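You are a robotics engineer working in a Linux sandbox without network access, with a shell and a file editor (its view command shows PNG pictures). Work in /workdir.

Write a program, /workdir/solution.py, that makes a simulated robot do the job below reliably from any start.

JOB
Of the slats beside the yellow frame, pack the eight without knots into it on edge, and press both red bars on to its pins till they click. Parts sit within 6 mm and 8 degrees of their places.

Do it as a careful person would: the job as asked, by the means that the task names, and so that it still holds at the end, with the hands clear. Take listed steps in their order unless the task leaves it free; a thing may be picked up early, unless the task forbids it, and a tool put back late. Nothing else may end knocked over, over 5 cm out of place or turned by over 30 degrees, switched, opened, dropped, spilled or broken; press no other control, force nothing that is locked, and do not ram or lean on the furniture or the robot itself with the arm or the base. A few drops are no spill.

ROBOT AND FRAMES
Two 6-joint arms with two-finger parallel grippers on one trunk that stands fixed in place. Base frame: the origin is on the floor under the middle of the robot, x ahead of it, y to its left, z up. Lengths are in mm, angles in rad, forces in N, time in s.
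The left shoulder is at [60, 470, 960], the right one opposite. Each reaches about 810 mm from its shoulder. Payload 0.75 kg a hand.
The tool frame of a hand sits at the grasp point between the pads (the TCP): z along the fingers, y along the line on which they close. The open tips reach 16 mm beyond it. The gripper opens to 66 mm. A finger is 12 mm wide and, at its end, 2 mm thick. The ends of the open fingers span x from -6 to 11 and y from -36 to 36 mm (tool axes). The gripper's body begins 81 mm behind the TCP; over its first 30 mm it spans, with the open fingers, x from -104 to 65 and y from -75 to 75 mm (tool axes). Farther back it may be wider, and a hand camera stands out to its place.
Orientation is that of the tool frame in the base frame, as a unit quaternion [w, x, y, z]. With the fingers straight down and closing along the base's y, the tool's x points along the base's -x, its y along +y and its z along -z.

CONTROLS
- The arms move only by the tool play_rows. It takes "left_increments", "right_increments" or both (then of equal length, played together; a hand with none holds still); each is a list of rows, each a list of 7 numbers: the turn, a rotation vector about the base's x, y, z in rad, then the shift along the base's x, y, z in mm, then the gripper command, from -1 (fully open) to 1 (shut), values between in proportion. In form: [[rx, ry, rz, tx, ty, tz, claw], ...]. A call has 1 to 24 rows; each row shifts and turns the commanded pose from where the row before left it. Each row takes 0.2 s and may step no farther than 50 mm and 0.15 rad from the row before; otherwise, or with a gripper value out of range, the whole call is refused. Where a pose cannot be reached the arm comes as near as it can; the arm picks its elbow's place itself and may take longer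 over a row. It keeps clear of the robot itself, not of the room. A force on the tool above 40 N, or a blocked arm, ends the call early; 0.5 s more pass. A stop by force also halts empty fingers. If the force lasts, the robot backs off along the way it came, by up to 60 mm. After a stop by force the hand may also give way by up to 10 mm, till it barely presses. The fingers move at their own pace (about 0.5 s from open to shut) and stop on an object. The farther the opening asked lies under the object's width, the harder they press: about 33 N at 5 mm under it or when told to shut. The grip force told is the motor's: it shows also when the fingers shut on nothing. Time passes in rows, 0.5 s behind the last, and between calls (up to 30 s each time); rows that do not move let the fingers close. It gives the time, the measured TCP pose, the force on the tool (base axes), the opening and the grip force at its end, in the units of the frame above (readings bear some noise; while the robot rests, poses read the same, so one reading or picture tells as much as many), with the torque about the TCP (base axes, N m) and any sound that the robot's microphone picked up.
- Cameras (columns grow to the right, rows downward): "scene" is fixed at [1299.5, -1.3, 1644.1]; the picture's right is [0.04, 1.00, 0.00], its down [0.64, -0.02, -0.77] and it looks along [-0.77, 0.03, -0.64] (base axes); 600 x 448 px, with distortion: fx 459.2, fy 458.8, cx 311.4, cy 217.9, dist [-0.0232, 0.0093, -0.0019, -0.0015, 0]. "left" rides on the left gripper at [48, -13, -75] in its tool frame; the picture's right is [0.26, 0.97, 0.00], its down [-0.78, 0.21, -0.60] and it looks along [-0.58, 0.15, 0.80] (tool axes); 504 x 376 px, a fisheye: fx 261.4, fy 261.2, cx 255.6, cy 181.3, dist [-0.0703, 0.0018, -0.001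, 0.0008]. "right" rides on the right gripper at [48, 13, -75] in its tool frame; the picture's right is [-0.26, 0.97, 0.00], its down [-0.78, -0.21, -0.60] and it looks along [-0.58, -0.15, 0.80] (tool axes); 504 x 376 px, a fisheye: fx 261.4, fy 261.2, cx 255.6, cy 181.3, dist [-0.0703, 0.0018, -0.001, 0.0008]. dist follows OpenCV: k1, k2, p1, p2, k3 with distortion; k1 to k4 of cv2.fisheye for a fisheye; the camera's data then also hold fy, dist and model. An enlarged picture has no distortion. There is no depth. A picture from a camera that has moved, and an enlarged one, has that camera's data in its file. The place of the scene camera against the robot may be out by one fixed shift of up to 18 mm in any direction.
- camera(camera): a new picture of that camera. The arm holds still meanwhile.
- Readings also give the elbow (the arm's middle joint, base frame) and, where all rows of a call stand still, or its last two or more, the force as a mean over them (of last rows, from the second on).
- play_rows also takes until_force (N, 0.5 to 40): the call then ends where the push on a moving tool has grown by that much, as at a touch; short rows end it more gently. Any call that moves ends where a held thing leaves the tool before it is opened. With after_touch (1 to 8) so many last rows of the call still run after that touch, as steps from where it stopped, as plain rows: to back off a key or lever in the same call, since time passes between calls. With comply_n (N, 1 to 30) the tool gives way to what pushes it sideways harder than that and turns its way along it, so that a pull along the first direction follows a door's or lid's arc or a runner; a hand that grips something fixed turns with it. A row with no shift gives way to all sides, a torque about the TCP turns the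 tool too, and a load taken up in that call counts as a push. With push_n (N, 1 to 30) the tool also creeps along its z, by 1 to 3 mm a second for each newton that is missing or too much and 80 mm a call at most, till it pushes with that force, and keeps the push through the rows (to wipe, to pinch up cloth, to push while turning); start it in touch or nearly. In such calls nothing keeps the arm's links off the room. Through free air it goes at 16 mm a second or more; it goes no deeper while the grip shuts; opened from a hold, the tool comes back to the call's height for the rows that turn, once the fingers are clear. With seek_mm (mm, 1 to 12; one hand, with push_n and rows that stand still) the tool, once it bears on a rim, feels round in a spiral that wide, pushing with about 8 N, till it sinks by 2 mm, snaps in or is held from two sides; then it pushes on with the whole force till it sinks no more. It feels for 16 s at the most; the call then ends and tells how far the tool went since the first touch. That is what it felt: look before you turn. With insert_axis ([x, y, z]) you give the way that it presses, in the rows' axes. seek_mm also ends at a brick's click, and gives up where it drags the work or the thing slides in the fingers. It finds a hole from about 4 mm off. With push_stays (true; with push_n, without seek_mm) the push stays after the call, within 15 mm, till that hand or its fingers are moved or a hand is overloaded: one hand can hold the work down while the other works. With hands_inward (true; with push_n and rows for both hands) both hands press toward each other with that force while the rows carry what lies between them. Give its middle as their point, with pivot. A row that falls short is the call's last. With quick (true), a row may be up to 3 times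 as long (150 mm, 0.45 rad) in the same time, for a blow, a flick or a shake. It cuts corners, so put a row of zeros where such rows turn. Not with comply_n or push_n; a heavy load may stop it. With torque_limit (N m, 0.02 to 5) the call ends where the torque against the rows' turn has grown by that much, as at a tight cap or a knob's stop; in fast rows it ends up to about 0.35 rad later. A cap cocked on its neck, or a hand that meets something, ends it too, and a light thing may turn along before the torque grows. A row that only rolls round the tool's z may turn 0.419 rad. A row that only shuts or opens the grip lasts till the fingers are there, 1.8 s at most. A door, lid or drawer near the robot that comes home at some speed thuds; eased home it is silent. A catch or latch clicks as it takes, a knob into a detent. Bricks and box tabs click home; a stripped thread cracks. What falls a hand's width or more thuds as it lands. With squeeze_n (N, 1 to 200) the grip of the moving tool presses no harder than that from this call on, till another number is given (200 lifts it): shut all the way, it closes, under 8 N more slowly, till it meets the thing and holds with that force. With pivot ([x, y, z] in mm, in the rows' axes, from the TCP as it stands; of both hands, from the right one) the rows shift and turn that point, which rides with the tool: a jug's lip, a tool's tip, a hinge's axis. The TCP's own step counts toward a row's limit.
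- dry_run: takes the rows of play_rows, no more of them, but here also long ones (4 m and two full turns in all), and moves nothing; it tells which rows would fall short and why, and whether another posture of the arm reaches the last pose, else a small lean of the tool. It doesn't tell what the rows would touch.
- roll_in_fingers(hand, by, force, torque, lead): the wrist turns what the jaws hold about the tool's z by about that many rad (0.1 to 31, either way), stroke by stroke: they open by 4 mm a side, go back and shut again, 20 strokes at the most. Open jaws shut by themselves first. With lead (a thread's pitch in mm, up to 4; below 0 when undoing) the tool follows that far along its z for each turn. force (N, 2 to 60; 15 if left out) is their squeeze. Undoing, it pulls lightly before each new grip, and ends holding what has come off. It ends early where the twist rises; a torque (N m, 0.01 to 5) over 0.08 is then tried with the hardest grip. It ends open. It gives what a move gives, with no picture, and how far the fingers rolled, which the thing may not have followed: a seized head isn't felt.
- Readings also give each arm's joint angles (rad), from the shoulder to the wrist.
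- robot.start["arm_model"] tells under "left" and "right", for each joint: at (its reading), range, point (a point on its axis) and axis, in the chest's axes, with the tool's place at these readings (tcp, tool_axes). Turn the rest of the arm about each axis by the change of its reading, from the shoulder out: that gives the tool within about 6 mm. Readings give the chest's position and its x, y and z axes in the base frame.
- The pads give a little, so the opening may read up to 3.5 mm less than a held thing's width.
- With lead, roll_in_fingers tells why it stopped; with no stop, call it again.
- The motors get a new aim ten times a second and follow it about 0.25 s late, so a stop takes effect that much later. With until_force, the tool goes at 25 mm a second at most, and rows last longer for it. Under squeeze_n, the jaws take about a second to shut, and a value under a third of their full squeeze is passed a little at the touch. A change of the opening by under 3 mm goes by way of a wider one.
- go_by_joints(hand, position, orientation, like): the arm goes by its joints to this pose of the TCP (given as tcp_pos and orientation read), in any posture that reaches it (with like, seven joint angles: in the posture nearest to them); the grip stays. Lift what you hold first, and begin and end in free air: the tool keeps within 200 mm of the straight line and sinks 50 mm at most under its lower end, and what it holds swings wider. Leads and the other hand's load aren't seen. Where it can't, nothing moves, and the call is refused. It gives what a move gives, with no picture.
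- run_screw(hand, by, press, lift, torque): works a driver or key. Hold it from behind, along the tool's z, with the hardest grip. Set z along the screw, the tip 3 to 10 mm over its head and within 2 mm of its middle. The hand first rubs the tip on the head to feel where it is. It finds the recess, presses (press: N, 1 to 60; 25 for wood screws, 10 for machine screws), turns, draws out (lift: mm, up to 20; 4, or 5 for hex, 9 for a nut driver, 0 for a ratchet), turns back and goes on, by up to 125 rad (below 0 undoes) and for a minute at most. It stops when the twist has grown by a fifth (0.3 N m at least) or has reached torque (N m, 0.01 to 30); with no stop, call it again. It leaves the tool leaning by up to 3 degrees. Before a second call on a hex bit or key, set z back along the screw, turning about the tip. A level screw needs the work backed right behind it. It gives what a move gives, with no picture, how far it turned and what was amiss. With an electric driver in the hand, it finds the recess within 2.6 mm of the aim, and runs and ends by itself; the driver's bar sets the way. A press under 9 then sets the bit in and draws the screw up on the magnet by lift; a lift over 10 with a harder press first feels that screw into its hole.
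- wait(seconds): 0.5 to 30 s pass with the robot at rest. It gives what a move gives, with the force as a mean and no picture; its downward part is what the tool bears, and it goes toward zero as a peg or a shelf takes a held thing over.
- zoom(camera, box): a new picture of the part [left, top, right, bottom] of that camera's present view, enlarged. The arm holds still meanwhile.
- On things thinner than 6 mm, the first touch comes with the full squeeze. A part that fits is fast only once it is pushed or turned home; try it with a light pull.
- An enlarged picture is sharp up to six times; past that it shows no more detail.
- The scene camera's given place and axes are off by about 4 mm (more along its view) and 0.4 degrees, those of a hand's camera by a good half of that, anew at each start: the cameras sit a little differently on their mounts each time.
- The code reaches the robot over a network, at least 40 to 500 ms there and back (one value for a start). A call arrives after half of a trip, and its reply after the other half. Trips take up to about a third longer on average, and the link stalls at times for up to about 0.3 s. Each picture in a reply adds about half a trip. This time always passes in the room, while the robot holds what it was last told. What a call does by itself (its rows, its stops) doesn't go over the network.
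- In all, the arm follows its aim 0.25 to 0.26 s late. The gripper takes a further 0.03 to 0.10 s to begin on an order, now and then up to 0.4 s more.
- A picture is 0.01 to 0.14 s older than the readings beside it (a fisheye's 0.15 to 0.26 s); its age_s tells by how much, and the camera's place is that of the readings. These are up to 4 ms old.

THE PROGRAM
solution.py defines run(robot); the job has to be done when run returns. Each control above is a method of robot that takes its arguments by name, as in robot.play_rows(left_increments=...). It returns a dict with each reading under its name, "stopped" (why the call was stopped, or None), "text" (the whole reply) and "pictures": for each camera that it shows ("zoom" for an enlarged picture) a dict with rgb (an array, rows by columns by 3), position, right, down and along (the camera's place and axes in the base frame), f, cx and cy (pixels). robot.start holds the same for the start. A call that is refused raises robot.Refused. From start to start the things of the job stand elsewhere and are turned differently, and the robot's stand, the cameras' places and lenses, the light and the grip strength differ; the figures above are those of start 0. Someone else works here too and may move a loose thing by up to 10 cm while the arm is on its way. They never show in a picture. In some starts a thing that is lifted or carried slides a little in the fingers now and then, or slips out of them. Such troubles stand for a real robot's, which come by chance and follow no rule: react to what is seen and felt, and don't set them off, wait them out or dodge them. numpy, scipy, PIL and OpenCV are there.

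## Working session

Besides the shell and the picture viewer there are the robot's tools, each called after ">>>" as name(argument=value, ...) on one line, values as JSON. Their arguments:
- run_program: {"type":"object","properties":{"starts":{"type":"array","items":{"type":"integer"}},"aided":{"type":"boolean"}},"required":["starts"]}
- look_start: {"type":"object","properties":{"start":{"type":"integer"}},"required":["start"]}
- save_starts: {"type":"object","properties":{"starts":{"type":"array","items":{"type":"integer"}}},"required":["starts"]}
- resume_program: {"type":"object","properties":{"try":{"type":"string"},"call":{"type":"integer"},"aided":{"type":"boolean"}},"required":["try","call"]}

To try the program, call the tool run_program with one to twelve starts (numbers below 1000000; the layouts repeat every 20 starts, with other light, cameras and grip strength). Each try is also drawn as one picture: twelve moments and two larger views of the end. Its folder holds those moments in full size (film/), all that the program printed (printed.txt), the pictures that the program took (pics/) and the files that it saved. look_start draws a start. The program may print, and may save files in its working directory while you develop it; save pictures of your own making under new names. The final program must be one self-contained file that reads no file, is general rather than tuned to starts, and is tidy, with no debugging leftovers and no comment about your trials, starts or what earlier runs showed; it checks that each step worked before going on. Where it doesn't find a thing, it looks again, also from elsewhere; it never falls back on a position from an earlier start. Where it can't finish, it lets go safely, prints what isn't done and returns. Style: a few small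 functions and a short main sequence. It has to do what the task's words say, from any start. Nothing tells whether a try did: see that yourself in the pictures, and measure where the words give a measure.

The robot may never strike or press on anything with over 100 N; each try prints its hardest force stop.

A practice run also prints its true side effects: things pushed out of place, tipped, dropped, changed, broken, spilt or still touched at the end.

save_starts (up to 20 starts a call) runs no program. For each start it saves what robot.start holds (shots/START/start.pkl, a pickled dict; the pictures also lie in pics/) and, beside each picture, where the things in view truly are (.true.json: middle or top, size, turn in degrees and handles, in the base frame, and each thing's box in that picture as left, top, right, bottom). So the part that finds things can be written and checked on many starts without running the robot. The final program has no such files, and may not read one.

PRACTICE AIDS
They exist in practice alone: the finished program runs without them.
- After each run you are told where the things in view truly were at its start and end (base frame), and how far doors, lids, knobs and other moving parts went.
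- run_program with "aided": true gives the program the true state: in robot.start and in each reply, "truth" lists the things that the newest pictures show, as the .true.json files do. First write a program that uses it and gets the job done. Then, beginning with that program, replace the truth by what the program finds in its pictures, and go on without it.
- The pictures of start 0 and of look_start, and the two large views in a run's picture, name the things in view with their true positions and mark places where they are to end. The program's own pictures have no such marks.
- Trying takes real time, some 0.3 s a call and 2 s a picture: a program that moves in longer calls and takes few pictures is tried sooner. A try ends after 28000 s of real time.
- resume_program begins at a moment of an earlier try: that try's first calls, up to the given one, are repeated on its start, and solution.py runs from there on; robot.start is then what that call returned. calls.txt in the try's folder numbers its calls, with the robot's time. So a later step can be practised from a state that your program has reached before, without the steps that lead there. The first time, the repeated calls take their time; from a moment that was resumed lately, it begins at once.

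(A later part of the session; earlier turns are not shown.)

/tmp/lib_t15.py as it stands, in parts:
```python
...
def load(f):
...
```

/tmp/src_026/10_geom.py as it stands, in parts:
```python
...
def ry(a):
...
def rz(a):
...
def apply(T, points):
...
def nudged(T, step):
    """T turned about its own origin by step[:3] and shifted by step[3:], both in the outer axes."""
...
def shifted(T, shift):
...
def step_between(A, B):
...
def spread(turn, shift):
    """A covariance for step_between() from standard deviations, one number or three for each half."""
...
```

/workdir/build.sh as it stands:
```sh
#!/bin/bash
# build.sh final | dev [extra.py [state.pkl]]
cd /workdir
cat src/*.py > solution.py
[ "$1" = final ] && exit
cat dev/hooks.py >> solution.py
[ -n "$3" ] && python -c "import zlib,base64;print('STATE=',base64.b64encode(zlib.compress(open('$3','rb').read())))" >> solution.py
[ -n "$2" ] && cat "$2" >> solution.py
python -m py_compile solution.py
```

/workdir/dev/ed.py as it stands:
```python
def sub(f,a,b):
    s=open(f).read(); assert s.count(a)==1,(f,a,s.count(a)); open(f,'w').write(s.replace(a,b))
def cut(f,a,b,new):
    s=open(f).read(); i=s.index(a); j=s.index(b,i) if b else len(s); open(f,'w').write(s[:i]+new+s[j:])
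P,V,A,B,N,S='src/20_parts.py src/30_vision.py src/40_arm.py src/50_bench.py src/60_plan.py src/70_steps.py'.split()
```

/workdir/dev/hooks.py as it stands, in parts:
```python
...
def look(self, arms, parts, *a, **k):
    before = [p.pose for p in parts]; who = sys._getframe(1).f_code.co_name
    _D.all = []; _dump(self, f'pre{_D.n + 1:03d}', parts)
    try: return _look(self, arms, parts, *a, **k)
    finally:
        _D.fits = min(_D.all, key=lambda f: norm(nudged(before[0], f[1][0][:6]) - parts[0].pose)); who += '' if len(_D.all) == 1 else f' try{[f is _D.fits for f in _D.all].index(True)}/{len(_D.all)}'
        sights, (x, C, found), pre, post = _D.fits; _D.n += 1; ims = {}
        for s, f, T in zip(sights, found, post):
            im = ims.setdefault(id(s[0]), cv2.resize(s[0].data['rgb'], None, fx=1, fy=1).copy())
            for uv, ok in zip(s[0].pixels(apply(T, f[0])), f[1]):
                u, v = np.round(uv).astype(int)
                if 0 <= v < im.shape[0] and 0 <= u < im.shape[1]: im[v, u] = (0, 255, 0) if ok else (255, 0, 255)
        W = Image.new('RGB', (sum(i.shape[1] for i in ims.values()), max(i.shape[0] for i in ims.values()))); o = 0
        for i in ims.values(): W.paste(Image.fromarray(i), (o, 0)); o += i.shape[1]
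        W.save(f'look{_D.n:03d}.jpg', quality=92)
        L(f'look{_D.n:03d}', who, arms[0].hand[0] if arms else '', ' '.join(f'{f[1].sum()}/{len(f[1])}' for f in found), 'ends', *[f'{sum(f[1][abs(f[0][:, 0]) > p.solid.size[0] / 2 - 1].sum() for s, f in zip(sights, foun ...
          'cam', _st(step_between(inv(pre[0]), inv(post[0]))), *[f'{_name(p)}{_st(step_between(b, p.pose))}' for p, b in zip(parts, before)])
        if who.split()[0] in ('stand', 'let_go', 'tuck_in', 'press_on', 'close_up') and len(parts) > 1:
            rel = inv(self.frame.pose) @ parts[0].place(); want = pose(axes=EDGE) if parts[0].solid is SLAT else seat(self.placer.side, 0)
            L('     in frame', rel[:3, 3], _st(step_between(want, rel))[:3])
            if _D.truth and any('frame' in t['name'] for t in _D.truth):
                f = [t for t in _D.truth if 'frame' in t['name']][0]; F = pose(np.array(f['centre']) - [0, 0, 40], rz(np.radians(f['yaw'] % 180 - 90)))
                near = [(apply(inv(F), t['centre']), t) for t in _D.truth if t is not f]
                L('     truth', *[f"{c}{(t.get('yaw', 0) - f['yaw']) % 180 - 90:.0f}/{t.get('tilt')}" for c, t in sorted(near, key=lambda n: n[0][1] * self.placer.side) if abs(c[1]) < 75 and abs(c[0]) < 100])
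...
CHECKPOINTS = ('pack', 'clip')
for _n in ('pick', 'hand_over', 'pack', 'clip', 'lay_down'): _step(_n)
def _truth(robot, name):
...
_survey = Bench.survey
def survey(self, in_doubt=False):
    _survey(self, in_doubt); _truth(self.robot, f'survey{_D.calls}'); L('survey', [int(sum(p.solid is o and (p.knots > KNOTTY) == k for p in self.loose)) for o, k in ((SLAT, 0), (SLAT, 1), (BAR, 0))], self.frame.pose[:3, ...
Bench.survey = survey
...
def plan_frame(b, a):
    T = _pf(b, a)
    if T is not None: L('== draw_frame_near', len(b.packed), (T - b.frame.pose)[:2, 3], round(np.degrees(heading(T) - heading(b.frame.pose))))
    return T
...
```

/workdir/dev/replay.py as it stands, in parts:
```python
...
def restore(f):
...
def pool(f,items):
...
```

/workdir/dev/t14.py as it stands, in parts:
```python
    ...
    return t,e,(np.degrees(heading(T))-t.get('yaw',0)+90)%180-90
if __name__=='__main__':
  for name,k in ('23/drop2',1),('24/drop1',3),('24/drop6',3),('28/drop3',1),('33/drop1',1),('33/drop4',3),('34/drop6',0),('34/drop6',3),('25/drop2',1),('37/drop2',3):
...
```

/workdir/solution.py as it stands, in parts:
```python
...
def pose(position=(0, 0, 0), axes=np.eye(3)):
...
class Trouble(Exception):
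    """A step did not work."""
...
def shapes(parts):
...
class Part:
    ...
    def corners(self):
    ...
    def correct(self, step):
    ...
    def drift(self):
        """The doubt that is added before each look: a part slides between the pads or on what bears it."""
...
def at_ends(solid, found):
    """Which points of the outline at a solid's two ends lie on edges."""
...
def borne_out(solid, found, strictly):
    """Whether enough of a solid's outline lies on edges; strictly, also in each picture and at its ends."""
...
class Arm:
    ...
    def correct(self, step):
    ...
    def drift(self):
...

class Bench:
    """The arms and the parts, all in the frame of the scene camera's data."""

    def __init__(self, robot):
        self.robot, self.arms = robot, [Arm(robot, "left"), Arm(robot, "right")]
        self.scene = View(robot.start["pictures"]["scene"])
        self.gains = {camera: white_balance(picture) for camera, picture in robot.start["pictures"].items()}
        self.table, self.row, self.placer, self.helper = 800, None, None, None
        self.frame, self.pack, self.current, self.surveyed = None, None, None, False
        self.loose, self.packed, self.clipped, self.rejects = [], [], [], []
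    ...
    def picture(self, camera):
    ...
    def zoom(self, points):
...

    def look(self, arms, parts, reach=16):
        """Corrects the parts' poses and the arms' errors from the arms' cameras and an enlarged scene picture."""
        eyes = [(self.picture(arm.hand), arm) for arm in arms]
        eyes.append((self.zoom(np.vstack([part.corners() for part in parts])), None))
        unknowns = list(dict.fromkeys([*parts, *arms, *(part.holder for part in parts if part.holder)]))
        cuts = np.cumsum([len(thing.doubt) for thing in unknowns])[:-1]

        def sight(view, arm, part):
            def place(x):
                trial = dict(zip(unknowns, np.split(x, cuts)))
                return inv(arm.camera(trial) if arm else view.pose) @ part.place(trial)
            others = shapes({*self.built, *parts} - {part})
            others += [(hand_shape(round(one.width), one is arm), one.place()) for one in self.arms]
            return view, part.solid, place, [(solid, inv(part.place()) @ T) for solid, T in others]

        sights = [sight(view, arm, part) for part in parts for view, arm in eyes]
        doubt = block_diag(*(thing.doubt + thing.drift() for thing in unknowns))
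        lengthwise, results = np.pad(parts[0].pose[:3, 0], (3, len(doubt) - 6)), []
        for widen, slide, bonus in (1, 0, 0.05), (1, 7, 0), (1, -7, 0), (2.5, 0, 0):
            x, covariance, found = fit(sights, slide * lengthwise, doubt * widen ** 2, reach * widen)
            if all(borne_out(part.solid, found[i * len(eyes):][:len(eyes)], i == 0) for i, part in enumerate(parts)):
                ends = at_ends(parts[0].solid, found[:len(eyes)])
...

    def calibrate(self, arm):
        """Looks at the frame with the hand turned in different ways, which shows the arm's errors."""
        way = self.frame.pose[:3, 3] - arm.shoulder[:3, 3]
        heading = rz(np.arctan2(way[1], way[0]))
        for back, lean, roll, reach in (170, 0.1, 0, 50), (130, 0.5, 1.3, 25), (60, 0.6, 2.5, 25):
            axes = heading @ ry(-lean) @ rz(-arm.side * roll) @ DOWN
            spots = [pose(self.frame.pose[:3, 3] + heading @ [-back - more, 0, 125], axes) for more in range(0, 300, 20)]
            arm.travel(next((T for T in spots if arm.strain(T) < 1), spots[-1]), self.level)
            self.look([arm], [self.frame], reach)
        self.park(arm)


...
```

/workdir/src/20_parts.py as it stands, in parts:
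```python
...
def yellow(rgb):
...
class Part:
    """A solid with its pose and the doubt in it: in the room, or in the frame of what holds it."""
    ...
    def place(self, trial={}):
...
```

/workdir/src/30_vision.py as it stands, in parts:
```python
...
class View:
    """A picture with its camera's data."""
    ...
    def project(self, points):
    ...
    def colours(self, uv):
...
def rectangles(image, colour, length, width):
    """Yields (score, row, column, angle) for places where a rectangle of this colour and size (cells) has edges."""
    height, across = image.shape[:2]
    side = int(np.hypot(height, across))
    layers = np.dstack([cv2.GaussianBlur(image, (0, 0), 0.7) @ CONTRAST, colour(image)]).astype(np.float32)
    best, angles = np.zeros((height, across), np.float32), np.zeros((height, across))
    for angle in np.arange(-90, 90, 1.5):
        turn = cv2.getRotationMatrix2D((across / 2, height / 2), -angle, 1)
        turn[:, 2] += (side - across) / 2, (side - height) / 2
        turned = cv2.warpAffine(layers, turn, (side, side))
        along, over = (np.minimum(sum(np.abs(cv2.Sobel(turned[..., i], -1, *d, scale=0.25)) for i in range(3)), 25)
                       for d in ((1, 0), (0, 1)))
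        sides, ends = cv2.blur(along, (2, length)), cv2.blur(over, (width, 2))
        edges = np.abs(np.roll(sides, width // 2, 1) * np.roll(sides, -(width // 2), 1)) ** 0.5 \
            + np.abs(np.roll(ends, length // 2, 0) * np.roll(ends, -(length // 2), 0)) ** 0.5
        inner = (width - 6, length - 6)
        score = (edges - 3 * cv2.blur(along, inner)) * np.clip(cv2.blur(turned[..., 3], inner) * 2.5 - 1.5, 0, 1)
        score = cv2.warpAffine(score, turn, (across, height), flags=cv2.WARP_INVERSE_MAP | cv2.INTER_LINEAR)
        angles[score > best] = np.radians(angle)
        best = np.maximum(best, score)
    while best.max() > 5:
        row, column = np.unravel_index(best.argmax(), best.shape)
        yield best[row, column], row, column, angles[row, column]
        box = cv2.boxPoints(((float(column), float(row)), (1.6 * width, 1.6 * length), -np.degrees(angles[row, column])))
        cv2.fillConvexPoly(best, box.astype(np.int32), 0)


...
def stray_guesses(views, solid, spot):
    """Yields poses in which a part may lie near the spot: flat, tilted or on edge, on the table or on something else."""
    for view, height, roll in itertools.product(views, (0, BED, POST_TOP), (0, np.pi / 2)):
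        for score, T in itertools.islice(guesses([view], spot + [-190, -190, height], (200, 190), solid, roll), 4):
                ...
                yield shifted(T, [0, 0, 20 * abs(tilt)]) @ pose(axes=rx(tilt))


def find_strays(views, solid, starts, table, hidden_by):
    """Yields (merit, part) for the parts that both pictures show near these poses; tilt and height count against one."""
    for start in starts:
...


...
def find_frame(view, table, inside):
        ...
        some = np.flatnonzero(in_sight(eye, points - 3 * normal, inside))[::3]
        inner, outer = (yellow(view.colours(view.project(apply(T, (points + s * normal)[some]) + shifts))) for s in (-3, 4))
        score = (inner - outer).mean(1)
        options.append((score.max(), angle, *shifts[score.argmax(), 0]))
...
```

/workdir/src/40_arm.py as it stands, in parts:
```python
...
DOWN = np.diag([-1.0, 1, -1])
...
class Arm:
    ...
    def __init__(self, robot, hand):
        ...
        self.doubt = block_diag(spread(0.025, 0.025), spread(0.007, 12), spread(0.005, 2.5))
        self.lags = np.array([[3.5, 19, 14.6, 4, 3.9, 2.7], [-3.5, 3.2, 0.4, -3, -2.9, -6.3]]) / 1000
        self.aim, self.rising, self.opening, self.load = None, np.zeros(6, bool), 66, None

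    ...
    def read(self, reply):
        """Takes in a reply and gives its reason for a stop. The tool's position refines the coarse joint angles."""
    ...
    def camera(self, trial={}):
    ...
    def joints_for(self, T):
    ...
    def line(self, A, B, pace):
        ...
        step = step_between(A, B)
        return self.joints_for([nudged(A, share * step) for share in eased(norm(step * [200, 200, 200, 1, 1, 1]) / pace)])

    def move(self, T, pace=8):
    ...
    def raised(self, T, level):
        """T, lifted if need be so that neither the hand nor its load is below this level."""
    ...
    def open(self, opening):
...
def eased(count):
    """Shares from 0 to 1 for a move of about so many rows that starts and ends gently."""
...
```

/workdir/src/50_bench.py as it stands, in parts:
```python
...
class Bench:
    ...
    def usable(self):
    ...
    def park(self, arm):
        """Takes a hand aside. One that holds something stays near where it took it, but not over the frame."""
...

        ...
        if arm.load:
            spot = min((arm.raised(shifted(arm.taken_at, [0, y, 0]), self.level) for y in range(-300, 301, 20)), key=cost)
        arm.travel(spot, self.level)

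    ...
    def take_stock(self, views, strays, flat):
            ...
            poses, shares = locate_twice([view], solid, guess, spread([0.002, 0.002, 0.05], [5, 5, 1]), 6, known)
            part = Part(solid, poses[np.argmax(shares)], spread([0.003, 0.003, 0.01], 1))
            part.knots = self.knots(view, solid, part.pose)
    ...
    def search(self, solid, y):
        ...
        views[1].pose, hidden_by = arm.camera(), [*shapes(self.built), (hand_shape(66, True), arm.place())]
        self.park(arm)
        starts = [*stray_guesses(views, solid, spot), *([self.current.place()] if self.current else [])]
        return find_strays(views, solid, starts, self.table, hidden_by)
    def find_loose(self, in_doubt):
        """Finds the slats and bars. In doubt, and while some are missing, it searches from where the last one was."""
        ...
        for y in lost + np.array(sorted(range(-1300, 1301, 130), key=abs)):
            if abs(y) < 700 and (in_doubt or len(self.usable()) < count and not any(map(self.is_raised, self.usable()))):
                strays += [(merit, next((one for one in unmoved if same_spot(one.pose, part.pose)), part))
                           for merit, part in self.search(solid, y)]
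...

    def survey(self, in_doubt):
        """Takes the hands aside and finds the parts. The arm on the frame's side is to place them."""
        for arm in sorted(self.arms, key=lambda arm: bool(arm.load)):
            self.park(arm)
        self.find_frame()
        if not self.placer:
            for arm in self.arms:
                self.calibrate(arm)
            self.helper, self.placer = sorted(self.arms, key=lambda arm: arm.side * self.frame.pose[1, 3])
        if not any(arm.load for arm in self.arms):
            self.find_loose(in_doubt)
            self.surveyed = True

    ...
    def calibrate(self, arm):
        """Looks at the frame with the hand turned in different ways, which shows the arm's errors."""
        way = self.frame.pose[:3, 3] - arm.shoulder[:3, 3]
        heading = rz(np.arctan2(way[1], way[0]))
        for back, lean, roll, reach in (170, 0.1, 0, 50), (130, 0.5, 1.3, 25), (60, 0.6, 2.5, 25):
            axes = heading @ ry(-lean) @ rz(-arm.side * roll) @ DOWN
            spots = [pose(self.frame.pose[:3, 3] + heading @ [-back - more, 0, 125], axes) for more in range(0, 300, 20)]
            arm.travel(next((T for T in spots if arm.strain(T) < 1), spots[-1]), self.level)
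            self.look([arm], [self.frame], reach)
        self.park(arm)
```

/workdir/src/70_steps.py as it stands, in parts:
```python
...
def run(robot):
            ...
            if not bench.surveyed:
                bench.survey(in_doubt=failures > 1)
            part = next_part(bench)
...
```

```bash
cd /workdir; cat dev/replay.py; python - <<'E'
exec(open('dev/ed.py').read())
sub(B, '''        self.park(arm)
''' if False else '''            self.look([arm], [self.frame], reach)
        self.park(arm)''', '''            self.look([arm], [self.frame], reach)
        arm.calibration = arm.errors, arm.doubt
        self.park(arm)''')
sub(A, '''        self.lags = np.array(''', '''        self.calibration = self.errors, self.doubt
        self.lags = np.array(''')
sub(B, '''    def survey(self, in_doubt):
        """Takes the hands aside and finds the parts. The arm on the frame's side is to place them."""
        for arm in sorted(self.arms, key=lambda arm: bool(arm.load)):
            self.park(arm)
''', '''    def survey(self, failures):
        """Takes the hands aside and finds the parts. The more failures in a row, the less is taken on trust."""
        for arm in sorted(self.arms, key=lambda arm: bool(arm.load)):
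            if failures > 2:
                arm.errors, arm.doubt = arm.calibration
            self.park(arm)
''')
sub(B, "self.find_loose(in_doubt)\n            self.surveyed", "self.find_loose(in_doubt=failures > 1)\n            self.surveyed")
sub(S, "bench.survey(in_doubt=failures > 1)", "bench.survey(failures)")
sub(B, "part = Part(solid, poses[np.argmax(shares)], spread([0.003, 0.003, 0.01], 1))", "part = Part(solid, poses[np.argmax(shares)], spread([0.003, 0.003, 0.01], [1, 1, 2]))")
sub('dev/hooks.py', "def survey(self, in_doubt=False):\n    _survey(self, in_doubt)", "def survey(self, failures=0):\n    _survey(self, failures)")
E
```

```text
# rebuilds the surveys of a dev run offline: surveys(run) yields (call, bench, zooms, searches, odd)
exec(open('dev/lib.py').read())
import re,os,multiprocessing as mp
def restore(f):
    root,seen,scene=pickle.load(open(f,'rb')); objs={k:object.__new__(globals()[c]) for k,(c,_) in seen.items()}
    def dec(e): return objs[e[1]] if e[0]=='ref' else globals()[e[1]] if e[0]=='solid' else Solid(e[1],wood) if e[0]=='pack' else [dec(v) for v in e[1]] if e[0]=='list' else e[1]
    for k,(_,d) in seen.items(): vars(objs[k]).update({n:dec(v) for n,v in d.items()})
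    b=dec(root); b.scene=View(scene); return b
def survey_calls(r): return [int(l.split()[0]) for l in open(f'runs/{r}/log.txt') if ' survey [' in l and os.path.exists(f'runs/{r}/state_{l.split()[0]}.pkl')]
def rebuild(r,c):
    d=f'runs/{r}'; log=open(d+'/log.txt').read().splitlines(); pics=sorted((int(os.path.basename(f).split('_')[0]),f[:-4]) for f in glob.glob(d+'/pics/*.png'))
    pics=list(zip([int(l.split()[0]) for l in open(d+'/calls.txt') if l.split()[-1] in ('camera','zoom')],[f for n,f in pics if n],strict=True))
    b=restore(f'{d}/state_{c}.pkl'); states=sorted(int(f.split('_')[-1][:-4]) for f in glob.glob(d+'/state_*.pkl')); prev=[s for s in states if s<c]
    old=restore(f'{d}/state_{prev[-1]}.pkl') if prev else None
    b.loose,b.current=(old.loose,old.current) if old else ([],None)
    c0=max(n for n,f in pics if f.endswith('scene') and n<c); seq=[(n,f) for n,f in pics if c0<n<c][1:]
    if not prev: seq=seq[-6:]
    zs=[View(load(f)) for _,f in seq[:6]]; J=np.loadtxt(d+'/joints.txt'); S=[]
    ys=[float(l.split()[3]) for l in log if ' search ' in l and c0<int(l.split()[0])<c]
    for y,(_,z),(n,h) in zip(ys,seq[6::2],seq[7::2]):
        a=[a for a in b.arms if h.endswith(a.hand)][0]; a.q=J[(J[:,0]<n)&(J[:,1]==a.side)][-1,16:22]; v=View(load(h)); v.pose=a.camera(); S.append((y,[View(load(z)),v],a.place()))
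    odd=[l.split('odd')[1] for l in log if l.split()[0]==str(c) and ' odd ' in l]
    return b,zs,S,odd
def brief(p): return f"{'s' if p.solid is SLAT else 'b'}{p.pose[:3,3].round().astype(int).tolist()}/{(np.degrees(heading(p.pose))+90)%180-90:.0f}/{np.degrees(np.arccos(min(1,abs(p.pose[2,2])))):.0f}".replace(' ','')
def pool(f,items):
    cv2.setNumThreads(1)
    with mp.get_context('fork').Pool(2) as p:
        for r in p.imap(f,items): print(r,flush=True)
```

```bash
cd /workdir; cat > dev/seq.py <<'E'
# replays all looks of a dev run in order with the present code, carrying the arms' estimates along
exec(open('dev/replay.py').read())
import sys
np.set_printoptions(precision=1,suppress=True,linewidth=200)
_fit=fit
def fit(*a,**k):
    r=_fit(*a,**k); FITS.append(r); return r
def replay(r,lo=0,hi=999):
    global FITS
    d=f'runs/{r}'; log=[l.split() for l in open(d+'/log.txt')]
    pics=sorted((int(os.path.basename(f).split('_')[0]),f[:-4]) for f in glob.glob(d+'/pics/*.png'))
    pics=dict(zip([int(l.split()[0]) for l in open(d+'/calls.txt') if l.split()[-1] in ('camera','zoom')],[f for n,f in pics if n]))
    carry={}; out=[]; last=None
    for w in log:
        if len(w)<4 or not re.fullmatch(r'look\d+',w[2]): continue
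        n,c=int(w[2][4:]),int(w[0])
        if not lo<=n<=hi: continue
        b=restore(f'{d}/pre{n:03d}.pkl'); b.scene=View({**b.scene.data,'rgb':np.zeros((448,600,3))})
        hands=[pics[k] for k in (c-2,c-1) if k in pics and pics[k].endswith(('left','right')) and (k==c-1 or w[3]=='hand_over')]
        arms=[next(a for a in b.arms if h.endswith(a.hand)) for h in hands]
        for a in b.arms:
            if a.hand in carry: a.errors,a.doubt=carry[a.hand]
        b.picture=lambda cam:View(load(next(h for h in hands if h.endswith(cam))),b.gains[cam]); b.zoom=lambda p:View(load(pics[c]),b.gains['scene'])
        k=last[1]+1 if last and last[0]==w[3] and c-last[2]<16 else 0; last=(w[3],k,c)
        reach={'calibrate':[50,25,25][k%3],'pick':[16,8,6][k%3],'hand_over':[16,8][k%2],'let_go':10,'close_up':10,'draw_frame_near':[16,25][k%2]}.get(w[3],16 if k==0 else 6)
        p=b.looked[0]; T0=inv(p.place())@arms[0].camera(); P0=p.pose; FITS=[]
        try: b.look(arms,b.looked,reach); ok='ok'
        except Trouble: ok='TROUBLE'
        s=step_between(T0,inv(p.place())@arms[0].camera()); q=step_between(P0,p.pose)
        for a in b.arms: carry[a.hand]=a.errors,a.doubt
        out.append(f"{r} {n:3d} {w[3]:10s} {arms[0].hand[0]} {ok} fits{len(FITS)} "+' '.join(f'{f[1].sum()}/{len(f[1])}' for f in FITS[0][2][:len(arms)+1])+f" cam{np.r_[np.degrees(s[:3]),s[3:]]} part{np.r_[np.degrees(q[:3]),q[3:]]} mount{np.r_[np.degrees(arms[0].errors[12:15]),arms[0].errors[15:]]}")
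    return '\n'.join(out)
if __name__=='__main__': pool(replay,sys.argv[1:])
E
time python dev/seq.py 026_start214 026_start135 > /tmp/seq1.txt; grep -E " r (ok|TR)|TROUBLE" /tmp/seq1.txt | cut -c10-190
```

```text
214   4 calibrate  r ok fits1 355/376 495/539 cam[ 0.7  0.9  1.7 -8.3  3.4 13.8] part[ 0. -0. -0. -0. -0.  0.] mount[-0.   0.  -0.  -0.  -0.  -0.3]
214   5 calibrate  r ok fits1 551/584 499/540 cam[-0.3 -0.1 -0.  -1.6 -2.5 -0.5] part[ 0.  0.  0. -0.  0. -0.] mount[-0.1  0.  -0.1 -0.9  1.5 -0.9]
214   6 calibrate  r ok fits1 468/491 428/469 cam[-0.3 -0.  -0.1  1.2 -0.9 -0.4] part[ 0. -0. -0.  0.  0. -0.] mount[-0.2 -0.  -0.1 -1.   1.9 -0.4]
214  10 hand_over  r ok fits1 150/155 47/56 84/151 cam[ 0.5  0.3  0.5 -0.7 -3.7  0.1] part[ 0.5 -0.1  0.2 -0.1 -0.  -0.9] mount[-0.2 -0.1 -0.1 -1.2  1.7 -0.4]
214  11 hand_over  r ok fits1 84/91 62/81 cam[ 0.   0.  -0.   0.3 -0.4  0.6] part[ 0.   0.  -0.  -0.   0.   0.1] mount[-0.2 -0.1 -0.1 -1.1  1.6 -0.5]
214  24 hand_over  r ok fits1 154/158 66/75 163/174 cam[-0.3  0.5 -0.1  1.8 -6.6  2. ] part[ 0.4 -0.6  0.2 -0.2 -0.   0.7] mount[-0.1 -0.  -0.2 -1.1  1.6  0.7]
214  25 hand_over  r ok fits1 87/96 166/173 cam[-0.  -0.  -0.1  0.2 -0.8  1. ] part[ 0.  -0.  -0.   0.1 -0.   0.2] mount[-0.1 -0.  -0.2 -1.1  1.6  0.7]
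214  33 pick       r ok fits3 110/115 109/187 cam[-0.1  0.3  0.1 -0.7 -2.6  0.6] part[-0.  -0.1 -0.  -0.2  2.  -0.9] mount[-0.1 -0.1 -0.1 -1.3  1.8  0.9]
214  34 pick       r ok fits1 71/80 164/179 cam[ 0.3 -0.1 -0.3 -0.5 -0.4  0.3] part[-0.3  0.1  0.2 -0.1  0.4 -0.7] mount[-0.1 -0.1 -0.1 -1.3  1.8  0.9]
214  35 pick       r ok fits3 62/70 123/148 cam[ 0.1 -0.  -0.2  0.1  0.2 -0.1] part[-0.1  0.   0.2 -0.1 -0.  -0.1] mount[-0.1 -0.1 -0.1 -1.3  1.8  0.9]
214  46 hand_over  r ok fits1 115/123 67/73 175/181 cam[-0.4  0.1 -0.2  0.9  1.5  1.9] part[-0.3 -0.2 -0.1  0.2 -0.2  0.8] mount[-0.2 -0.1 -0.2 -1.3  1.7  1. ]
214  47 hand_over  r ok fits1 82/89 172/178 cam[-0.1  0.  -0.2  0.   0.5  0.9] part[-0.  -0.  -0.   0.1 -0.   0.3] mount[-0.2 -0.1 -0.2 -1.2  1.7  1. ]
214  58 hand_over  r ok fits1 134/157 67/75 178/182 cam[ 0.7 -0.1  0.3  0.  -6.7  0.1] part[ 1.   0.2  0.2 -0.2  0.1 -0.7] mount[-0.1 -0.1 -0.2 -1.2  1.8  0.9]
214  59 hand_over  r ok fits1 89/95 170/176 cam[ 0.1 -0.   0.1 -0.3 -0.7  0.9] part[ 0.1  0.  -0.   0.   0.   0.3] mount[-0.1 -0.1 -0.2 -1.2  1.8  0.9]
214  67 pick       r ok fits3 85/99 126/187 cam[-0.3  0.3  0.4 -0.4 -3.   2.5] part[-0.  -0.1 -0.3 -0.1  1.  -1.3] mount[-0.1 -0.1 -0.2 -1.3  1.8  1.1]
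214  68 pick       r ok fits1 66/75 169/172 cam[ 0.2 -0.1  0.  -0.3  0.3 -0.1] part[-0.2  0.1  0.1 -0.1  0.2 -0.4] mount[-0.1 -0.1 -0.3 -1.3  1.8  1.1]
214  69 pick       r ok fits3 60/70 127/132 cam[ 0.1 -0.   0.2 -0.2  0.4 -0.3] part[-0.1  0.  -0.1 -0.2  0.  -0.1] mount[-0.2 -0.1 -0.3 -1.3  1.8  1.1]
214  77 pick       r ok fits3 95/115 122/173 cam[-0.3  0.3  0.2 -0.2 -3.4  2.3] part[-0.  -0.  -0.2 -0.7  1.  -1.1] mount[-0.2 -0.1 -0.3 -1.3  1.8  1.2]
214  78 pick       r ok fits1 77/82 137/155 cam[ 0.1 -0.2 -0.   0.2  0.7 -0.8] part[-0.1  0.1  0.  -0.  -0.1  0. ] mount[-0.2 -0.1 -0.3 -1.4  1.8  1.2]
214  79 pick       r ok fits3 72/78 116/123 cam[ 0.  -0.  -0.  -0.2  0.3 -0.9] part[-0.1  0.1  0.1 -0.   0.  -0. ] mount[-0.2 -0.1 -0.3 -1.4  1.8  1.2]
214  87 pick       r ok fits3 102/114 114/172 cam[-0.2  0.1  0.3 -0.3 -2.4  2.7] part[-0.  -0.  -0.3 -0.3  0.7 -1. ] mount[-0.2 -0.1 -0.3 -1.4  1.7  1.3]
214  88 pick       r ok fits3 74/81 139/145 cam[ 0.1 -0.2 -0.   0.5  0.5 -0.7] part[-0.1  0.1  0.1 -0.2  0.1  0. ] mount[-0.2 -0.1 -0.3 -1.4  1.7  1.3]
214  89 pick       r ok fits3 34/64 115/127 cam[ 0.3  0.3  1.2 -1.1 -1.1 -1.4] part[-0.3 -0.3 -1.1  0.9  1.9  1.1] mount[-0.2 -0.1 -0.3 -1.4  1.6  1.3]
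214  90 pick       r ok fits3 64/83 113/172 cam[-0.2  0.   0.2  0.7 -2.5  1.9] part[-0.  -0.  -0.3 -0.4  0.7 -0.9] mount[-0.2 -0.1 -0.3 -1.4  1.6  1.3]
214  91 pick       r ok fits3 83/87 117/130 cam[ 0.1 -0.3 -0.1  0.5 -0.1 -0.5] part[-0.1  0.1  0.2 -0.3  0.2  0. ] mount[-0.2 -0.1 -0.3 -1.4  1.6  1.3]
214  92 pick       r ok fits3 91/95 120/173 cam[ 0.  -0.1  0.2  0.1 -1.7  2.8] part[-0.  -0.  -0.3 -0.4  0.7 -1.1] mount[-0.2 -0.1 -0.3 -1.3  1.6  1.2]
214  93 pick       r ok fits1 68/75 160/170 cam[ 0.1  0.   0.   0.4  0.5 -2. ] part[-0.1  0.  -0.  -0.  -0.2  0.3] mount[-0.2 -0.1 -0.3 -1.3  1.6  1.2]
214  94 pick       r ok fits3 81/84 120/182 cam[-0.1  0.1  0.2  0.3 -1.1  2.5] part[-0.  -0.  -0.3 -0.4  0.7 -1. ] mount[-0.2 -0.1 -0.3 -1.4  1.6  1.2]
214  95 pick       r ok fits1 70/95 160/170 cam[ 0.   0.   0.1  0.1  1.  -2.1] part[-0.   0.  -0.   0.1 -0.2  0.4] mount[-0.2 -0.1 -0.3 -1.4  1.6  1.3]
214  96 pick       r ok fits3 43/67 122/153 cam[ 0.  -0.   0.2 -4.5  0.  -0.2] part[-0.1  0.1 -0.1  4.   0.3 -0.3] mount[-0.2 -0.1 -0.3 -1.4  1.6  1.3]
214  97 pick       r ok fits3 109/111 89/154 cam[-0.2  0.7 -0.1 -1.3  1.6  2.3] part[-0.   0.   0.  -0.5  0.8 -0.5] mount[-0.2 -0.1 -0.3 -1.5  1.6  1.3]
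214  98 pick       r ok fits1 74/76 131/144 cam[-0.  -0.2  0.2 -0.2 -0.1 -0.9] part[-0.  -0.2 -0.1 -0.1  0.  -0. ] mount[-0.2 -0.1 -0.3 -1.5  1.6  1.4]
214  99 pick       r ok fits3 94/99 138/153 cam[-0.1 -0.1  0.1 -0.  -0.1 -0.7] part[-0.  -0.1 -0.  -0.   0.  -0. ] mount[-0.2 -0.1 -0.3 -1.5  1.6  1.4]
214 100 pick       r ok fits3 166/178 112/190 cam[-0.1  0.3 -0.   0.4  1.8  2.6] part[-0.  -0.   0.   0.8  1.1 -1.1] mount[-0.2 -0.1 -0.3 -1.4  1.6  1.4]
214 101 pick       r ok fits1 80/82 144/158 cam[-0.  -0.4  0.1  0.1 -0.5 -1.7] part[-0.  -0.2 -0.1  0.1 -0.1  0.3] mount[-0.2 -0.1 -0.3 -1.4  1.6  1.4]
214 102 pick       r ok fits1 70/71 124/133 cam[-0.  -0.2 -0.   0.1 -0.4 -0.8] part[-0.  -0.1  0.   0.1 -0.1  0.1] mount[-0.2 -0.1 -0.3 -1.4  1.6  1.4]
214 103 pick       r ok fits3 181/182 112/171 cam[-0.1 -0.1 -0.  -0.5 -1.9  2. ] part[-0.  -0.  -0.   1.   1.  -0.8] mount[-0.2 -0.1 -0.3 -1.4  1.6  1.4]
214 104 pick       r ok fits3 152/165 159/169 cam[ 0.   0.2  0.  -2.2 -0.8  2.3] part[-0.  -0.1 -0.1  1.6  1.2 -2.7] mount[-0.2 -0.1 -0.3 -1.4  1.7  1.4]
214 105 pick       r ok fits3 109/115 108/131 cam[-0.1  0.2  0.  -0.8 -0.7  2.4] part[ 0.1 -0.1 -0.   0.1  0.7 -1.8] mount[-0.2 -0.1 -0.3 -1.4  1.7  1.4]
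135   4 calibrate  r ok fits1 370/392 495/530 cam[ 1.2  4.6 -4.8 -7.1 -1.6  0.1] part[ 0. -0.  0.  0. -0.  0.] mount[-0.1  0.   0.1  0.1  0.2 -0.2]
135   5 calibrate  r ok fits1 551/590 493/528 cam[ 0.2  0.3 -0.1  1.6  0.7 -0.4] part[ 0. -0.  0.  0. -0.  0.] mount[-0.1 -0.   0.1  1.1 -0.4  0.2]
135   6 calibrate  r ok fits1 483/527 456/493 cam[-0.1  0.1  0.  -0.1  0.3 -0. ] part[ 0. -0. -0.  0. -0.  0.] mount[-0.1 -0.1  0.1  1.2 -0.5  0.2]
135  10 hand_over  r ok fits1 141/152 68/77 148/168 cam[ 1.3  0.2  1.4 -3.2 -4.9  1.2] part[ 0.9  0.   1.  -1.2  0.2  0.1] mount[-0.  -0.1  0.1  1.  -0.8  0.1]
135  11 hand_over  r ok fits3 80/93 152/168 cam[ 0.1 -0.  -0.2  0.7 -1.1  0.7] part[ 0.1  0.  -0.   0.4  0.   0.2] mount[-0.1 -0.1  0.1  1.1 -0.7  0.1]
135  19 pick       r ok fits1 84/88 113/170 cam[ 0.1  0.1  0.3  0.2 -1.6  1.7] part[-0.  -0.1 -0.5 -0.3  1.  -0.8] mount[-0.  -0.1  0.1  1.3 -0.4 -0.9]
135  20 pick       r ok fits1 77/83 103/161 cam[ 0.1 -0.  -0.1  0.5 -0.1 -0.1] part[-0.   0.   0.  -0.1  0.1 -0.1] mount[-0.  -0.1  0.1  1.3 -0.4 -0.9]
135  21 pick       r ok fits1 74/79 83/131 cam[ 0.1 -0.1  0.   0.5 -0.   0.3] part[-0.   0.  -0.  -0.1  0.1 -0.1] mount[-0.  -0.1  0.1  1.3 -0.4 -0.9]
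135  32 hand_over  r ok fits1 139/152 66/76 173/177 cam[-0.3  0.6 -0.1 -3.6 -4.6 -1.3] part[ 0.2 -0.2  0.1 -2.1 -0.1  0.2] mount[-0.  -0.1  0.1  0.8 -0.3 -0.7]
135  33 hand_over  r ok fits1 76/89 172/175 cam[-0.1 -0.  -0.1  0.3 -0.5  0.9] part[-0.  -0.1 -0.  -0.  -0.   0.4] mount[-0.  -0.1  0.1  0.8 -0.3 -0.7]
135  41 pick       r ok fits3 89/96 121/142 cam[ 0.2 -0.2  0.2 -0.2  2.3 -0.9] part[-0.  -0.1 -0.2 -0.6  0.7 -0.2] mount[-0.  -0.1  0.1  0.6 -0.4 -0.2]
135  42 pick       r ok fits1 85/91 139/149 cam[-0.1 -0.2 -0.   0.3 -0.3 -1.2] part[-0.1 -0.1 -0.   0.3 -0.2  0.3] mount[ 0.  -0.1  0.1  0.6 -0.4 -0.2]
135  43 pick       r ok fits1 83/89 88/99 cam[ 0.  -0.1  0.1  0.2 -0.3 -0.5] part[-0.  -0.  -0.1  0.1 -0.3  0. ] mount[ 0.  -0.1  0.1  0.6 -0.4 -0.2]
135  54 hand_over  r ok fits3 130/154 69/75 119/203 cam[-0.1  2.   0.6  5.1 -4.4  5.3] part[-0.  -1.8  0.5  0.9  0.4  3. ] mount[ 0.  -0.1  0.1  0.5 -0.4 -0.2]
135  55 hand_over  r ok fits1 72/89 276/304 cam[-0.4 -0.7 -0.2  1.2 -0.4  2.7] part[-0.4  0.3 -0.   1.1  0.   0.2] mount[ 0.  -0.1  0.1  0.6 -0.4 -0.3]
135  63 pick       r ok fits3 75/84 124/149 cam[-0.1  0.3  0.  -2.6  0.5  1.7] part[-0.  -0.  -0.1 -0.8  0.7 -0.7] mount[ 0.  -0.1  0.1  0.5 -0.3 -0.4]
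135  64 pick       r ok fits1 73/80 116/119 cam[-0.1 -0.1  0.  -0.  -0.1 -0.6] part[-0.1 -0.1 -0.   0.1 -0.1 -0. ] mount[ 0.  -0.1  0.1  0.5 -0.3 -0.4]
135  65 pick       r ok fits1 72/77 66/70 cam[-0.  -0.1 -0.   0.6 -0.2 -1.2] part[-0.  -0.1  0.1  0.3 -0.   0.5] mount[ 0.  -0.1  0.1  0.5 -0.3 -0.4]
135  68 pick       r ok fits3 75/80 136/149 cam[-3.6  0.4 -0.2 -0.7 10.   3.4] part[-3.5  0.3  0.2 -0.9  1.2 -2.1] mount[ 0.  -0.1  0.1  0.4 -0.3 -0.5]
135  69 pick       r ok fits3 75/81 139/149 cam[-0.4 -0.5  0.1  1.1  0.1 -2.8] part[-0.4 -0.3 -0.1  0.8 -0.8  1.7] mount[-0.  -0.1  0.1  0.5 -0.3 -0.5]
135  70 pick       r ok fits1 68/80 121/127 cam[-0.1 -0.4 -0.   0.9 -0.5 -2.2] part[-0.2 -0.2  0.   0.6 -0.3  1.2] mount[ 0.  -0.1  0.1  0.4 -0.3 -0.5]
135  72 pick       r ok fits1 112/115 166/177 cam[ 2.9  0.6  0.2  0.1 -8.3 -1.5] part[-2.9 -0.5 -0.3  0.4  0.  -0. ] mount[ 0.  -0.1  0.1  0.4 -0.3 -0.4]
135  73 pick       r ok fits1 75/82 163/169 cam[-0.1 -0.1  0.  -0.2  0.1 -0.1] part[ 0.1  0.1  0.  -0.2  0.1 -0.2] mount[ 0.  -0.1  0.1  0.4 -0.3 -0.4]
135  74 pick       r ok fits3 71/78 134/138 cam[ 0.1  0.1  0.1 -0.5  0.5 -1.1] part[-0.2 -0.1 -0.1  0.4 -0.4  0.7] mount[ 0.  -0.1  0.1  0.4 -0.3 -0.4]
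135  75 pick       r ok fits1 110/114 168/180 cam[ 1.5  0.2  0.1 -0.4 -3.8 -0.7] part[-1.4 -0.  -0.1  0.4 -0.1  0.2] mount[ 0.  -0.1  0.1  0.4 -0.3 -0.4]
135  76 pick       r ok fits3 73/84 155/163 cam[-0.3 -0.1 -0.1 -0.2  0.3  0.5] part[ 0.3  0.1  0.1 -0.2  0.2 -0.5] mount[ 0.  -0.1  0.1  0.4 -0.3 -0.4]
135  77 pick       r ok fits3 63/71 122/127 cam[-0.2 -0.1 -0.1  0.   0.2  0.4] part[ 0.2  0.1  0.1 -0.1 -0.  -0.3] mount[ 0.  -0.   0.1  0.3 -0.3 -0.4]
135  91 hand_over  r ok fits3 135/164 65/74 172/179 cam[-1.3  2.   0.3  6.  -6.   6. ] part[-0.3 -2.2  0.2 -0.1 -0.   2.5] mount[-0.  -0.   0.   0.3 -0.3 -0.3]
135  92 hand_over  r ok fits1 85/92 173/179 cam[-0.1 -0.   0.   0.  -0.9  2.4] part[-0.  -0.1 -0.   0.2  0.   1. ] mount[-0.  -0.   0.   0.3 -0.3 -0.3]
135 100 pick       r ok fits3 78/91 92/106 cam[ 0.4  0.2  0.5 -0.9  4.1  1. ] part[ 0.  -0.  -0.3 -0.6  0.7 -0.5] mount[ 0.  -0.  -0.1  0.3 -0.3 -0.1]
135 101 pick       r ok fits1 81/89 66/78 cam[ 0.1 -0.1  0.7 -0.1  0.6  0.5] part[ 0.  -0.  -0.3 -0.   0.6 -0.2] mount[ 0.  -0.  -0.1  0.3 -0.3 -0.1]
135 102 pick       r ok fits1 78/86 57/60 cam[ 0.1 -0.3  0.4 -0.2 -0.1 -0. ] part[-0.  -0.2 -0.1  0.2 -0.  -0.1] mount[ 0.  -0.  -0.1  0.3 -0.3 -0.1]
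135 115 pick       r ok fits3 100/115 119/123 cam[ 0.2  0.1  0.2 -1.5  0.5  0.7] part[ 0.1 -0.1  0.  -0.2  0.2 -0.7] mount[ 0.  -0.  -0.1  0.3 -0.3 -0.1]
135 116 pick       r ok fits1 94/103 75/78 cam[0.2 0.  0.2 0.  0.  0.7] part[ 0.   0.  -0.1  0.1 -0.1 -0.2] mount[ 0.  -0.  -0.1  0.3 -0.3 -0.2]
135 117 pick       r ok fits1 72/92 73/76 cam[ 0.1  0.  -0.  -0.4  0.2  0.6] part[ 0.   0.   0.1 -0.2  0.1 -0.2] mount[ 0.  -0.  -0.1  0.3 -0.3 -0.2]
real	3m52.855s
user	6m41.593s
sys	0m2.921s
```

```bash
cd /workdir; python - <<'E'
exec(open('dev/ed.py').read())
cut(B, '''    def look(self, arms, parts, reach=16):''', '''    def calibrate(self, arm):''', '''    def look(self, arms, parts, reach=16):
        """Corrects the parts' poses and the arms' errors from new pictures, which have to bear the parts out."""
        look = Look(self, arms, parts)
        best = look.attempt(reach)
        if best[0] < 0.82:
            best = max(best, look.attempt(reach, slide=7), look.attempt(reach, slide=-7), key=lambda one: one[0])
        merit, x, covariance = best if best[0] else look.attempt(reach, widen=2.5)
        if not merit:
            raise Trouble("a part is not where it was expected")
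        for thing, index in look.unknowns.items():
            thing.correct(x[index])
            thing.doubt = covariance[index, index]

''')
sub(B, '''class Bench:
''', '''class Look:
    """Pictures of some parts, from some hands and enlarged from the scene camera, and the unknowns that they show."""

    def __init__(self, bench, arms, parts):
        self.bench, self.parts = bench, parts
        self.eyes = [(bench.picture(arm.hand), arm) for arm in arms]
        self.eyes.append((bench.zoom(np.vstack([part.corners() for part in parts])), None))
        things = list(dict.fromkeys([*parts, *arms, *(part.holder for part in parts if part.holder)]))
        stops = np.cumsum([len(thing.doubt) for thing in things])
        self.unknowns = {thing: slice(stop - len(thing.doubt), stop) for thing, stop in zip(things, stops)}

    def sight(self, part, view, arm):
        def place(x):
            trial = {thing: x[index] for thing, index in self.unknowns.items()}
            return inv(arm.camera(trial) if arm else view.pose) @ part.place(trial)

        others = shapes({*self.bench.built, *self.parts} - {part})
        others += [shape for one in self.bench.arms for shape in one.shapes(own_view=one is arm)]
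        return view, part.solid, place, [(solid, inv(part.place()) @ T) for solid, T in others]

    def attempt(self, reach, slide=0, widen=1):
        """Fits the unknowns, with the first part slid along itself by so much, or with all drift widened.

        Gives a merit, the corrections and their covariance. The merit is 0 unless the parts are borne out; else it
        tells how well the first one's ends match.
        """
        first, count = self.parts[0], len(self.eyes)
        doubt = block_diag(*(thing.doubt + widen ** 2 * thing.drift() for thing in self.unknowns))
        sights = [self.sight(part, *eye) for part in self.parts for eye in self.eyes]
        expected = np.pad(slide * first.pose[:3, 0], (3, len(doubt) - 6))
        x, covariance, found = fit(sights, expected, doubt, reach * widen)
        holds = all(borne_out(part.solid, found[i * count:][:count], i == 0) for i, part in enumerate(self.parts))
        ends = at_ends(first.solid, found[:count])
        return holds * ((ends.sum() + 3) / (len(ends) + 3) - abs(slide) / 140), x, covariance


class Bench:
''')
E
./build.sh final; awk 'length>120{print FILENAME": "FNR": "length}' src/*.py; python -m pyflakes solution.py 2>&1 | head; python - <<'E'
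import re,ast
s=open('/workdir/solution.py').read(); t=ast.parse(s)
names=[n.name for n in ast.walk(t) if isinstance(n,(ast.FunctionDef,ast.ClassDef))]
for n in ast.walk(t):
    if isinstance(n,ast.Assign) and n.col_offset==0:
        names+=[x.id for tg in n.targets for x in ast.walk(tg) if isinstance(x,ast.Name)]
print([n for n in names if len(re.findall(r'\b'+n+r'\b',s))<2])
print(sorted(((n.end_lineno-n.lineno+1,n.name) for n in ast.walk(t) if isinstance(n,ast.FunctionDef)),reverse=True)[:14])
E
```

```text
src/30_vision.py: 192: 121
src/30_vision.py: 205: 121
src/30_vision.py: 213: 121
src/30_vision.py: 254: 124
src/40_arm.py: 136: 122
src/50_bench.py: 107: 122
src/50_bench.py: 174: 121
src/50_bench.py: 216: 121
python3.13: No module named pyflakes
['run']
[(34, 'match_outline'), (25, 'rectangles'), (25, 'fit'), (24, 'fetch'), (23, 'tuck_in'), (22, 'draw_frame_near'), (22, 'close_up'), (21, 'hand_over'), (20, 'plan_meeting'), (20, 'find_loose'), (19, 'take_stock'), (18, 'travel'), (18, 'run'), (18, 'find_frame')]
```

```bash
cd /workdir; python - <<'E'
exec(open('dev/ed.py').read())
sub(V, '''        yield best[row, column], row, column, angles[row, column]
        box = cv2.boxPoints(((float(column), float(row)), (1.6 * width, 1.6 * length), -np.degrees(angles[row, column])))
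''', '''        angle = angles[row, column]
        yield best[row, column], row, column, angle
        box = cv2.boxPoints(((float(column), float(row)), (1.6 * width, 1.6 * length), -np.degrees(angle)))
''')
sub(V, '"""Yields poses in which a part may lie near the spot: flat, tilted or on edge, on the table or on something else."""', '"""Yields poses in which a part may lie near the spot: flat, tilted or on edge, on the table or higher up."""')
sub(V, '"""Yields (merit, part) for the parts that both pictures show near these poses; tilt and height count against one."""', '"""Yields (merit, part) for what both pictures show near these poses; tilt and height count against a part."""')
sub(V, '''        inner, outer = (yellow(view.colours(view.project(apply(T, (points + s * normal)[some]) + shifts))) for s in (-3, 4))
''', '''        inner, outer = (yellow(view.colours(view.project(apply(T, (points + beside * normal)[some]) + shifts)))
                        for beside in (-3, 4))
''')
sub(A, '''        return self.joints_for([nudged(A, share * step) for share in eased(norm(step * [200, 200, 200, 1, 1, 1]) / pace)])
''', '''        length = norm(step * [200, 200, 200, 1, 1, 1])
        return self.joints_for([nudged(A, share * step) for share in eased(length / pace)])
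''')
sub(B, '''            spot = min((arm.raised(shifted(arm.taken_at, [0, y, 0]), self.level) for y in range(-300, 301, 20)), key=cost)
''', '''            spots = [arm.raised(shifted(arm.taken_at, [0, y, 0]), self.level) for y in range(-300, 301, 20)]
            spot = min(spots, key=cost)
''')
sub(B, '''            if abs(y) < 700 and (in_doubt or len(self.usable()) < count and not any(map(self.is_raised, self.usable()))):
''', '''            missing = len(self.usable()) < count and not any(map(self.is_raised, self.usable()))
            if abs(y) < 700 and (in_doubt or missing):
''')
sub(B, '''        way = self.frame.pose[:3, 3] - arm.shoulder[:3, 3]
        heading = rz(np.arctan2(way[1], way[0]))
        for back, lean, roll, reach in (170, 0.1, 0, 50), (130, 0.5, 1.3, 25), (60, 0.6, 2.5, 25):
            axes = heading @ ry(-lean) @ rz(-arm.side * roll) @ DOWN
            spots = [pose(self.frame.pose[:3, 3] + heading @ [-back - more, 0, 125], axes) for more in range(0, 300, 20)]
''', '''        middle = self.frame.pose[:3, 3]
        way = middle - arm.shoulder[:3, 3]
        toward = rz(np.arctan2(way[1], way[0]))
        for short, lean, roll, reach in (170, 0.1, 0, 50), (130, 0.5, 1.3, 25), (60, 0.6, 2.5, 25):
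            axes = toward @ ry(-lean) @ rz(-arm.side * roll) @ DOWN
            spots = [pose(middle + toward @ [-short - more, 0, 125], axes) for more in range(0, 300, 20)]
''')
E
grep -n "heading" src/*.py; cat dev/fakeall.sh; sed -n 1,60p dev/fake.py
```

```text
src/10_geom.py:48:def heading(T):
#!/bin/bash
cd /workdir
(python dev/fake.py ${1:-0 1 2 3 4 5 6 7 8 9} > /tmp/f1.txt 2>&1 & python dev/fake.py ${2:-10 11 12 13 14 15 16 17 18 19} > /tmp/f2.txt 2>&1; wait); cat /tmp/f1.txt /tmp/f2.txt | sed -E 's/hand_over/ho/g; s/travel/tr/g; s/draw_frame_near/draw/g; s/array//; s/calibrate/cal/g; s/close_up/cu/g; s/\.settle/.s/g; s/\.move/.m/g; s/([0-9][0-9])\.[0-9]+@/\1@/g; s/\[\(.drag.*//'
# kinematic dry run of the plan on the true layouts; reports clearances and strains
exec(open('dev/lib.py').read())
class Fake:
    def __init__(s,start): s.start=start; s.r=dict(start); s.T={}; s.t=0; s.min={}; s.bench=None; s.tag=''
    def note(s,k,v):
        if v<s.min.get(k,(1e9,))[0]: s.min[k]=(round(float(v),2),s.tag)
    def put(s,h,T):
        a=[x for x in s.bench.arms if x.hand==h][0]; s.T[h]=T; q=a.inverse(inv(a.shoulder)@T)
        s.r[h+'_tcp_pos']=T[:3,3]; s.r[h+'_joint angles']=np.insert(q,2,0); s.r['stopped']=None
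        s.note('q4',q[4]); s.note('q5',3.05-abs(q[5])); s.note('q2',q[2])
        return a
    def go_by_joints(s,hand,position,orientation,like):
        s.put(hand,pose(position,Rotation.from_quat(np.roll(orientation,-1)).as_matrix())); return s.r
    def play_rows(s,**k):
        (key,rows),=k.items(); h=key.split('_')[0]; s.t+=.7+.2*len(rows); b=s.bench
        for i,r in enumerate(rows):
            assert norm(r[:3])<=.15 and norm(r[3:6])<=50
            a=s.put(h,nudged(s.T[h],np.array(r[:6]))); T=s.T[h]
            if i%2 or b.frame is None: continue
            o=[x for x in b.arms if x is not a][0]; H=hand_shape(round(a.width)); O=hand_shape(round(o.width))
            if norm(o.place()[:3,3]-T[:3,3])<400:
                s.note('hh',clearance(H,T,O,o.place()))
                if o.load and o.load.holder is o and (s.tag.endswith('travel') or s.tag.startswith('draw')): s.note('hl',clearance(H,T,o.load.solid,o.load.place()))
                if a.load and a.load.holder is a and s.tag.endswith('travel'): s.note('hl',clearance(O,o.place(),a.load.solid,T@a.load.pose))
            if T[2,3]<950 and not s.tag.startswith('draw'): s.note('hf',min(clearance(H,T,x,b.frame.pose) for x in(FRAME,PINS)))
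            if a.load and a.load.holder is a: s.note('edge',(T@a.load.pose)[0,3]-b.row); s.note('high',800-(T@a.load.pose)[2,3])
            s.note('z',apply(T,HAND_CORNERS)[:,2].min()-800)
        g=rows[-1][6]
        if g<1: s.r[h+'_grip_width']=33*(1-g)
        return s.r
def tagged(f):
    def g(self,*a,**k):
        fr=sys._getframe(1); n=fr.f_code.co_name
        if n!='g' and n!='settle': robot.tag=f'{n}{len(robot.bench.packed)}.{f.__name__}'
        if f.__name__!='shut': robot.note('strain',-self.strain(a[0]))
        else: robot.r[self.hand+'_grip_width']=a[0]
        return f(self,*a,**k)
    return g
for n in('move','settle','travel','shut'): setattr(Arm,n,tagged(getattr(Arm,n)))
def _press(a,*x,**k): a.clicked=True
Arm.press=_press
Bench.miss=lambda *a:np.zeros(3)
Fake.Refused=KeyError
Bench.look=lambda *a,**k:None
_init=Bench.__init__
def init(self,robot):
    _init(self,robot); robot.bench=self
    for a in self.arms: a.lags*=0
Bench.__init__=init
def survey(b):
    if b.frame: raise SystemExit('resurvey')
    for a in b.arms: b.park(a)
    for t in tr:
        T=pose(t['centre'],rz(np.radians(t.get('yaw',0))))
        if 'frame' in t['name']: b.frame=Part(FRAME,pose(np.array(t['centre'])-[0,0,40],rz(np.radians(t['yaw']%180-90))),None)
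        if 'clean' in t['name']: b.loose.append(Part(SLAT,T,None))
        if 'knotty' in t['name']: b.loose.append(Part(SLAT,T,None)); b.loose[-1].knots=1
        if 'keeper' in t['name']: b.loose.append(Part(BAR,T,None))
_sv=Bench.survey
def sv(b,in_doubt):
```

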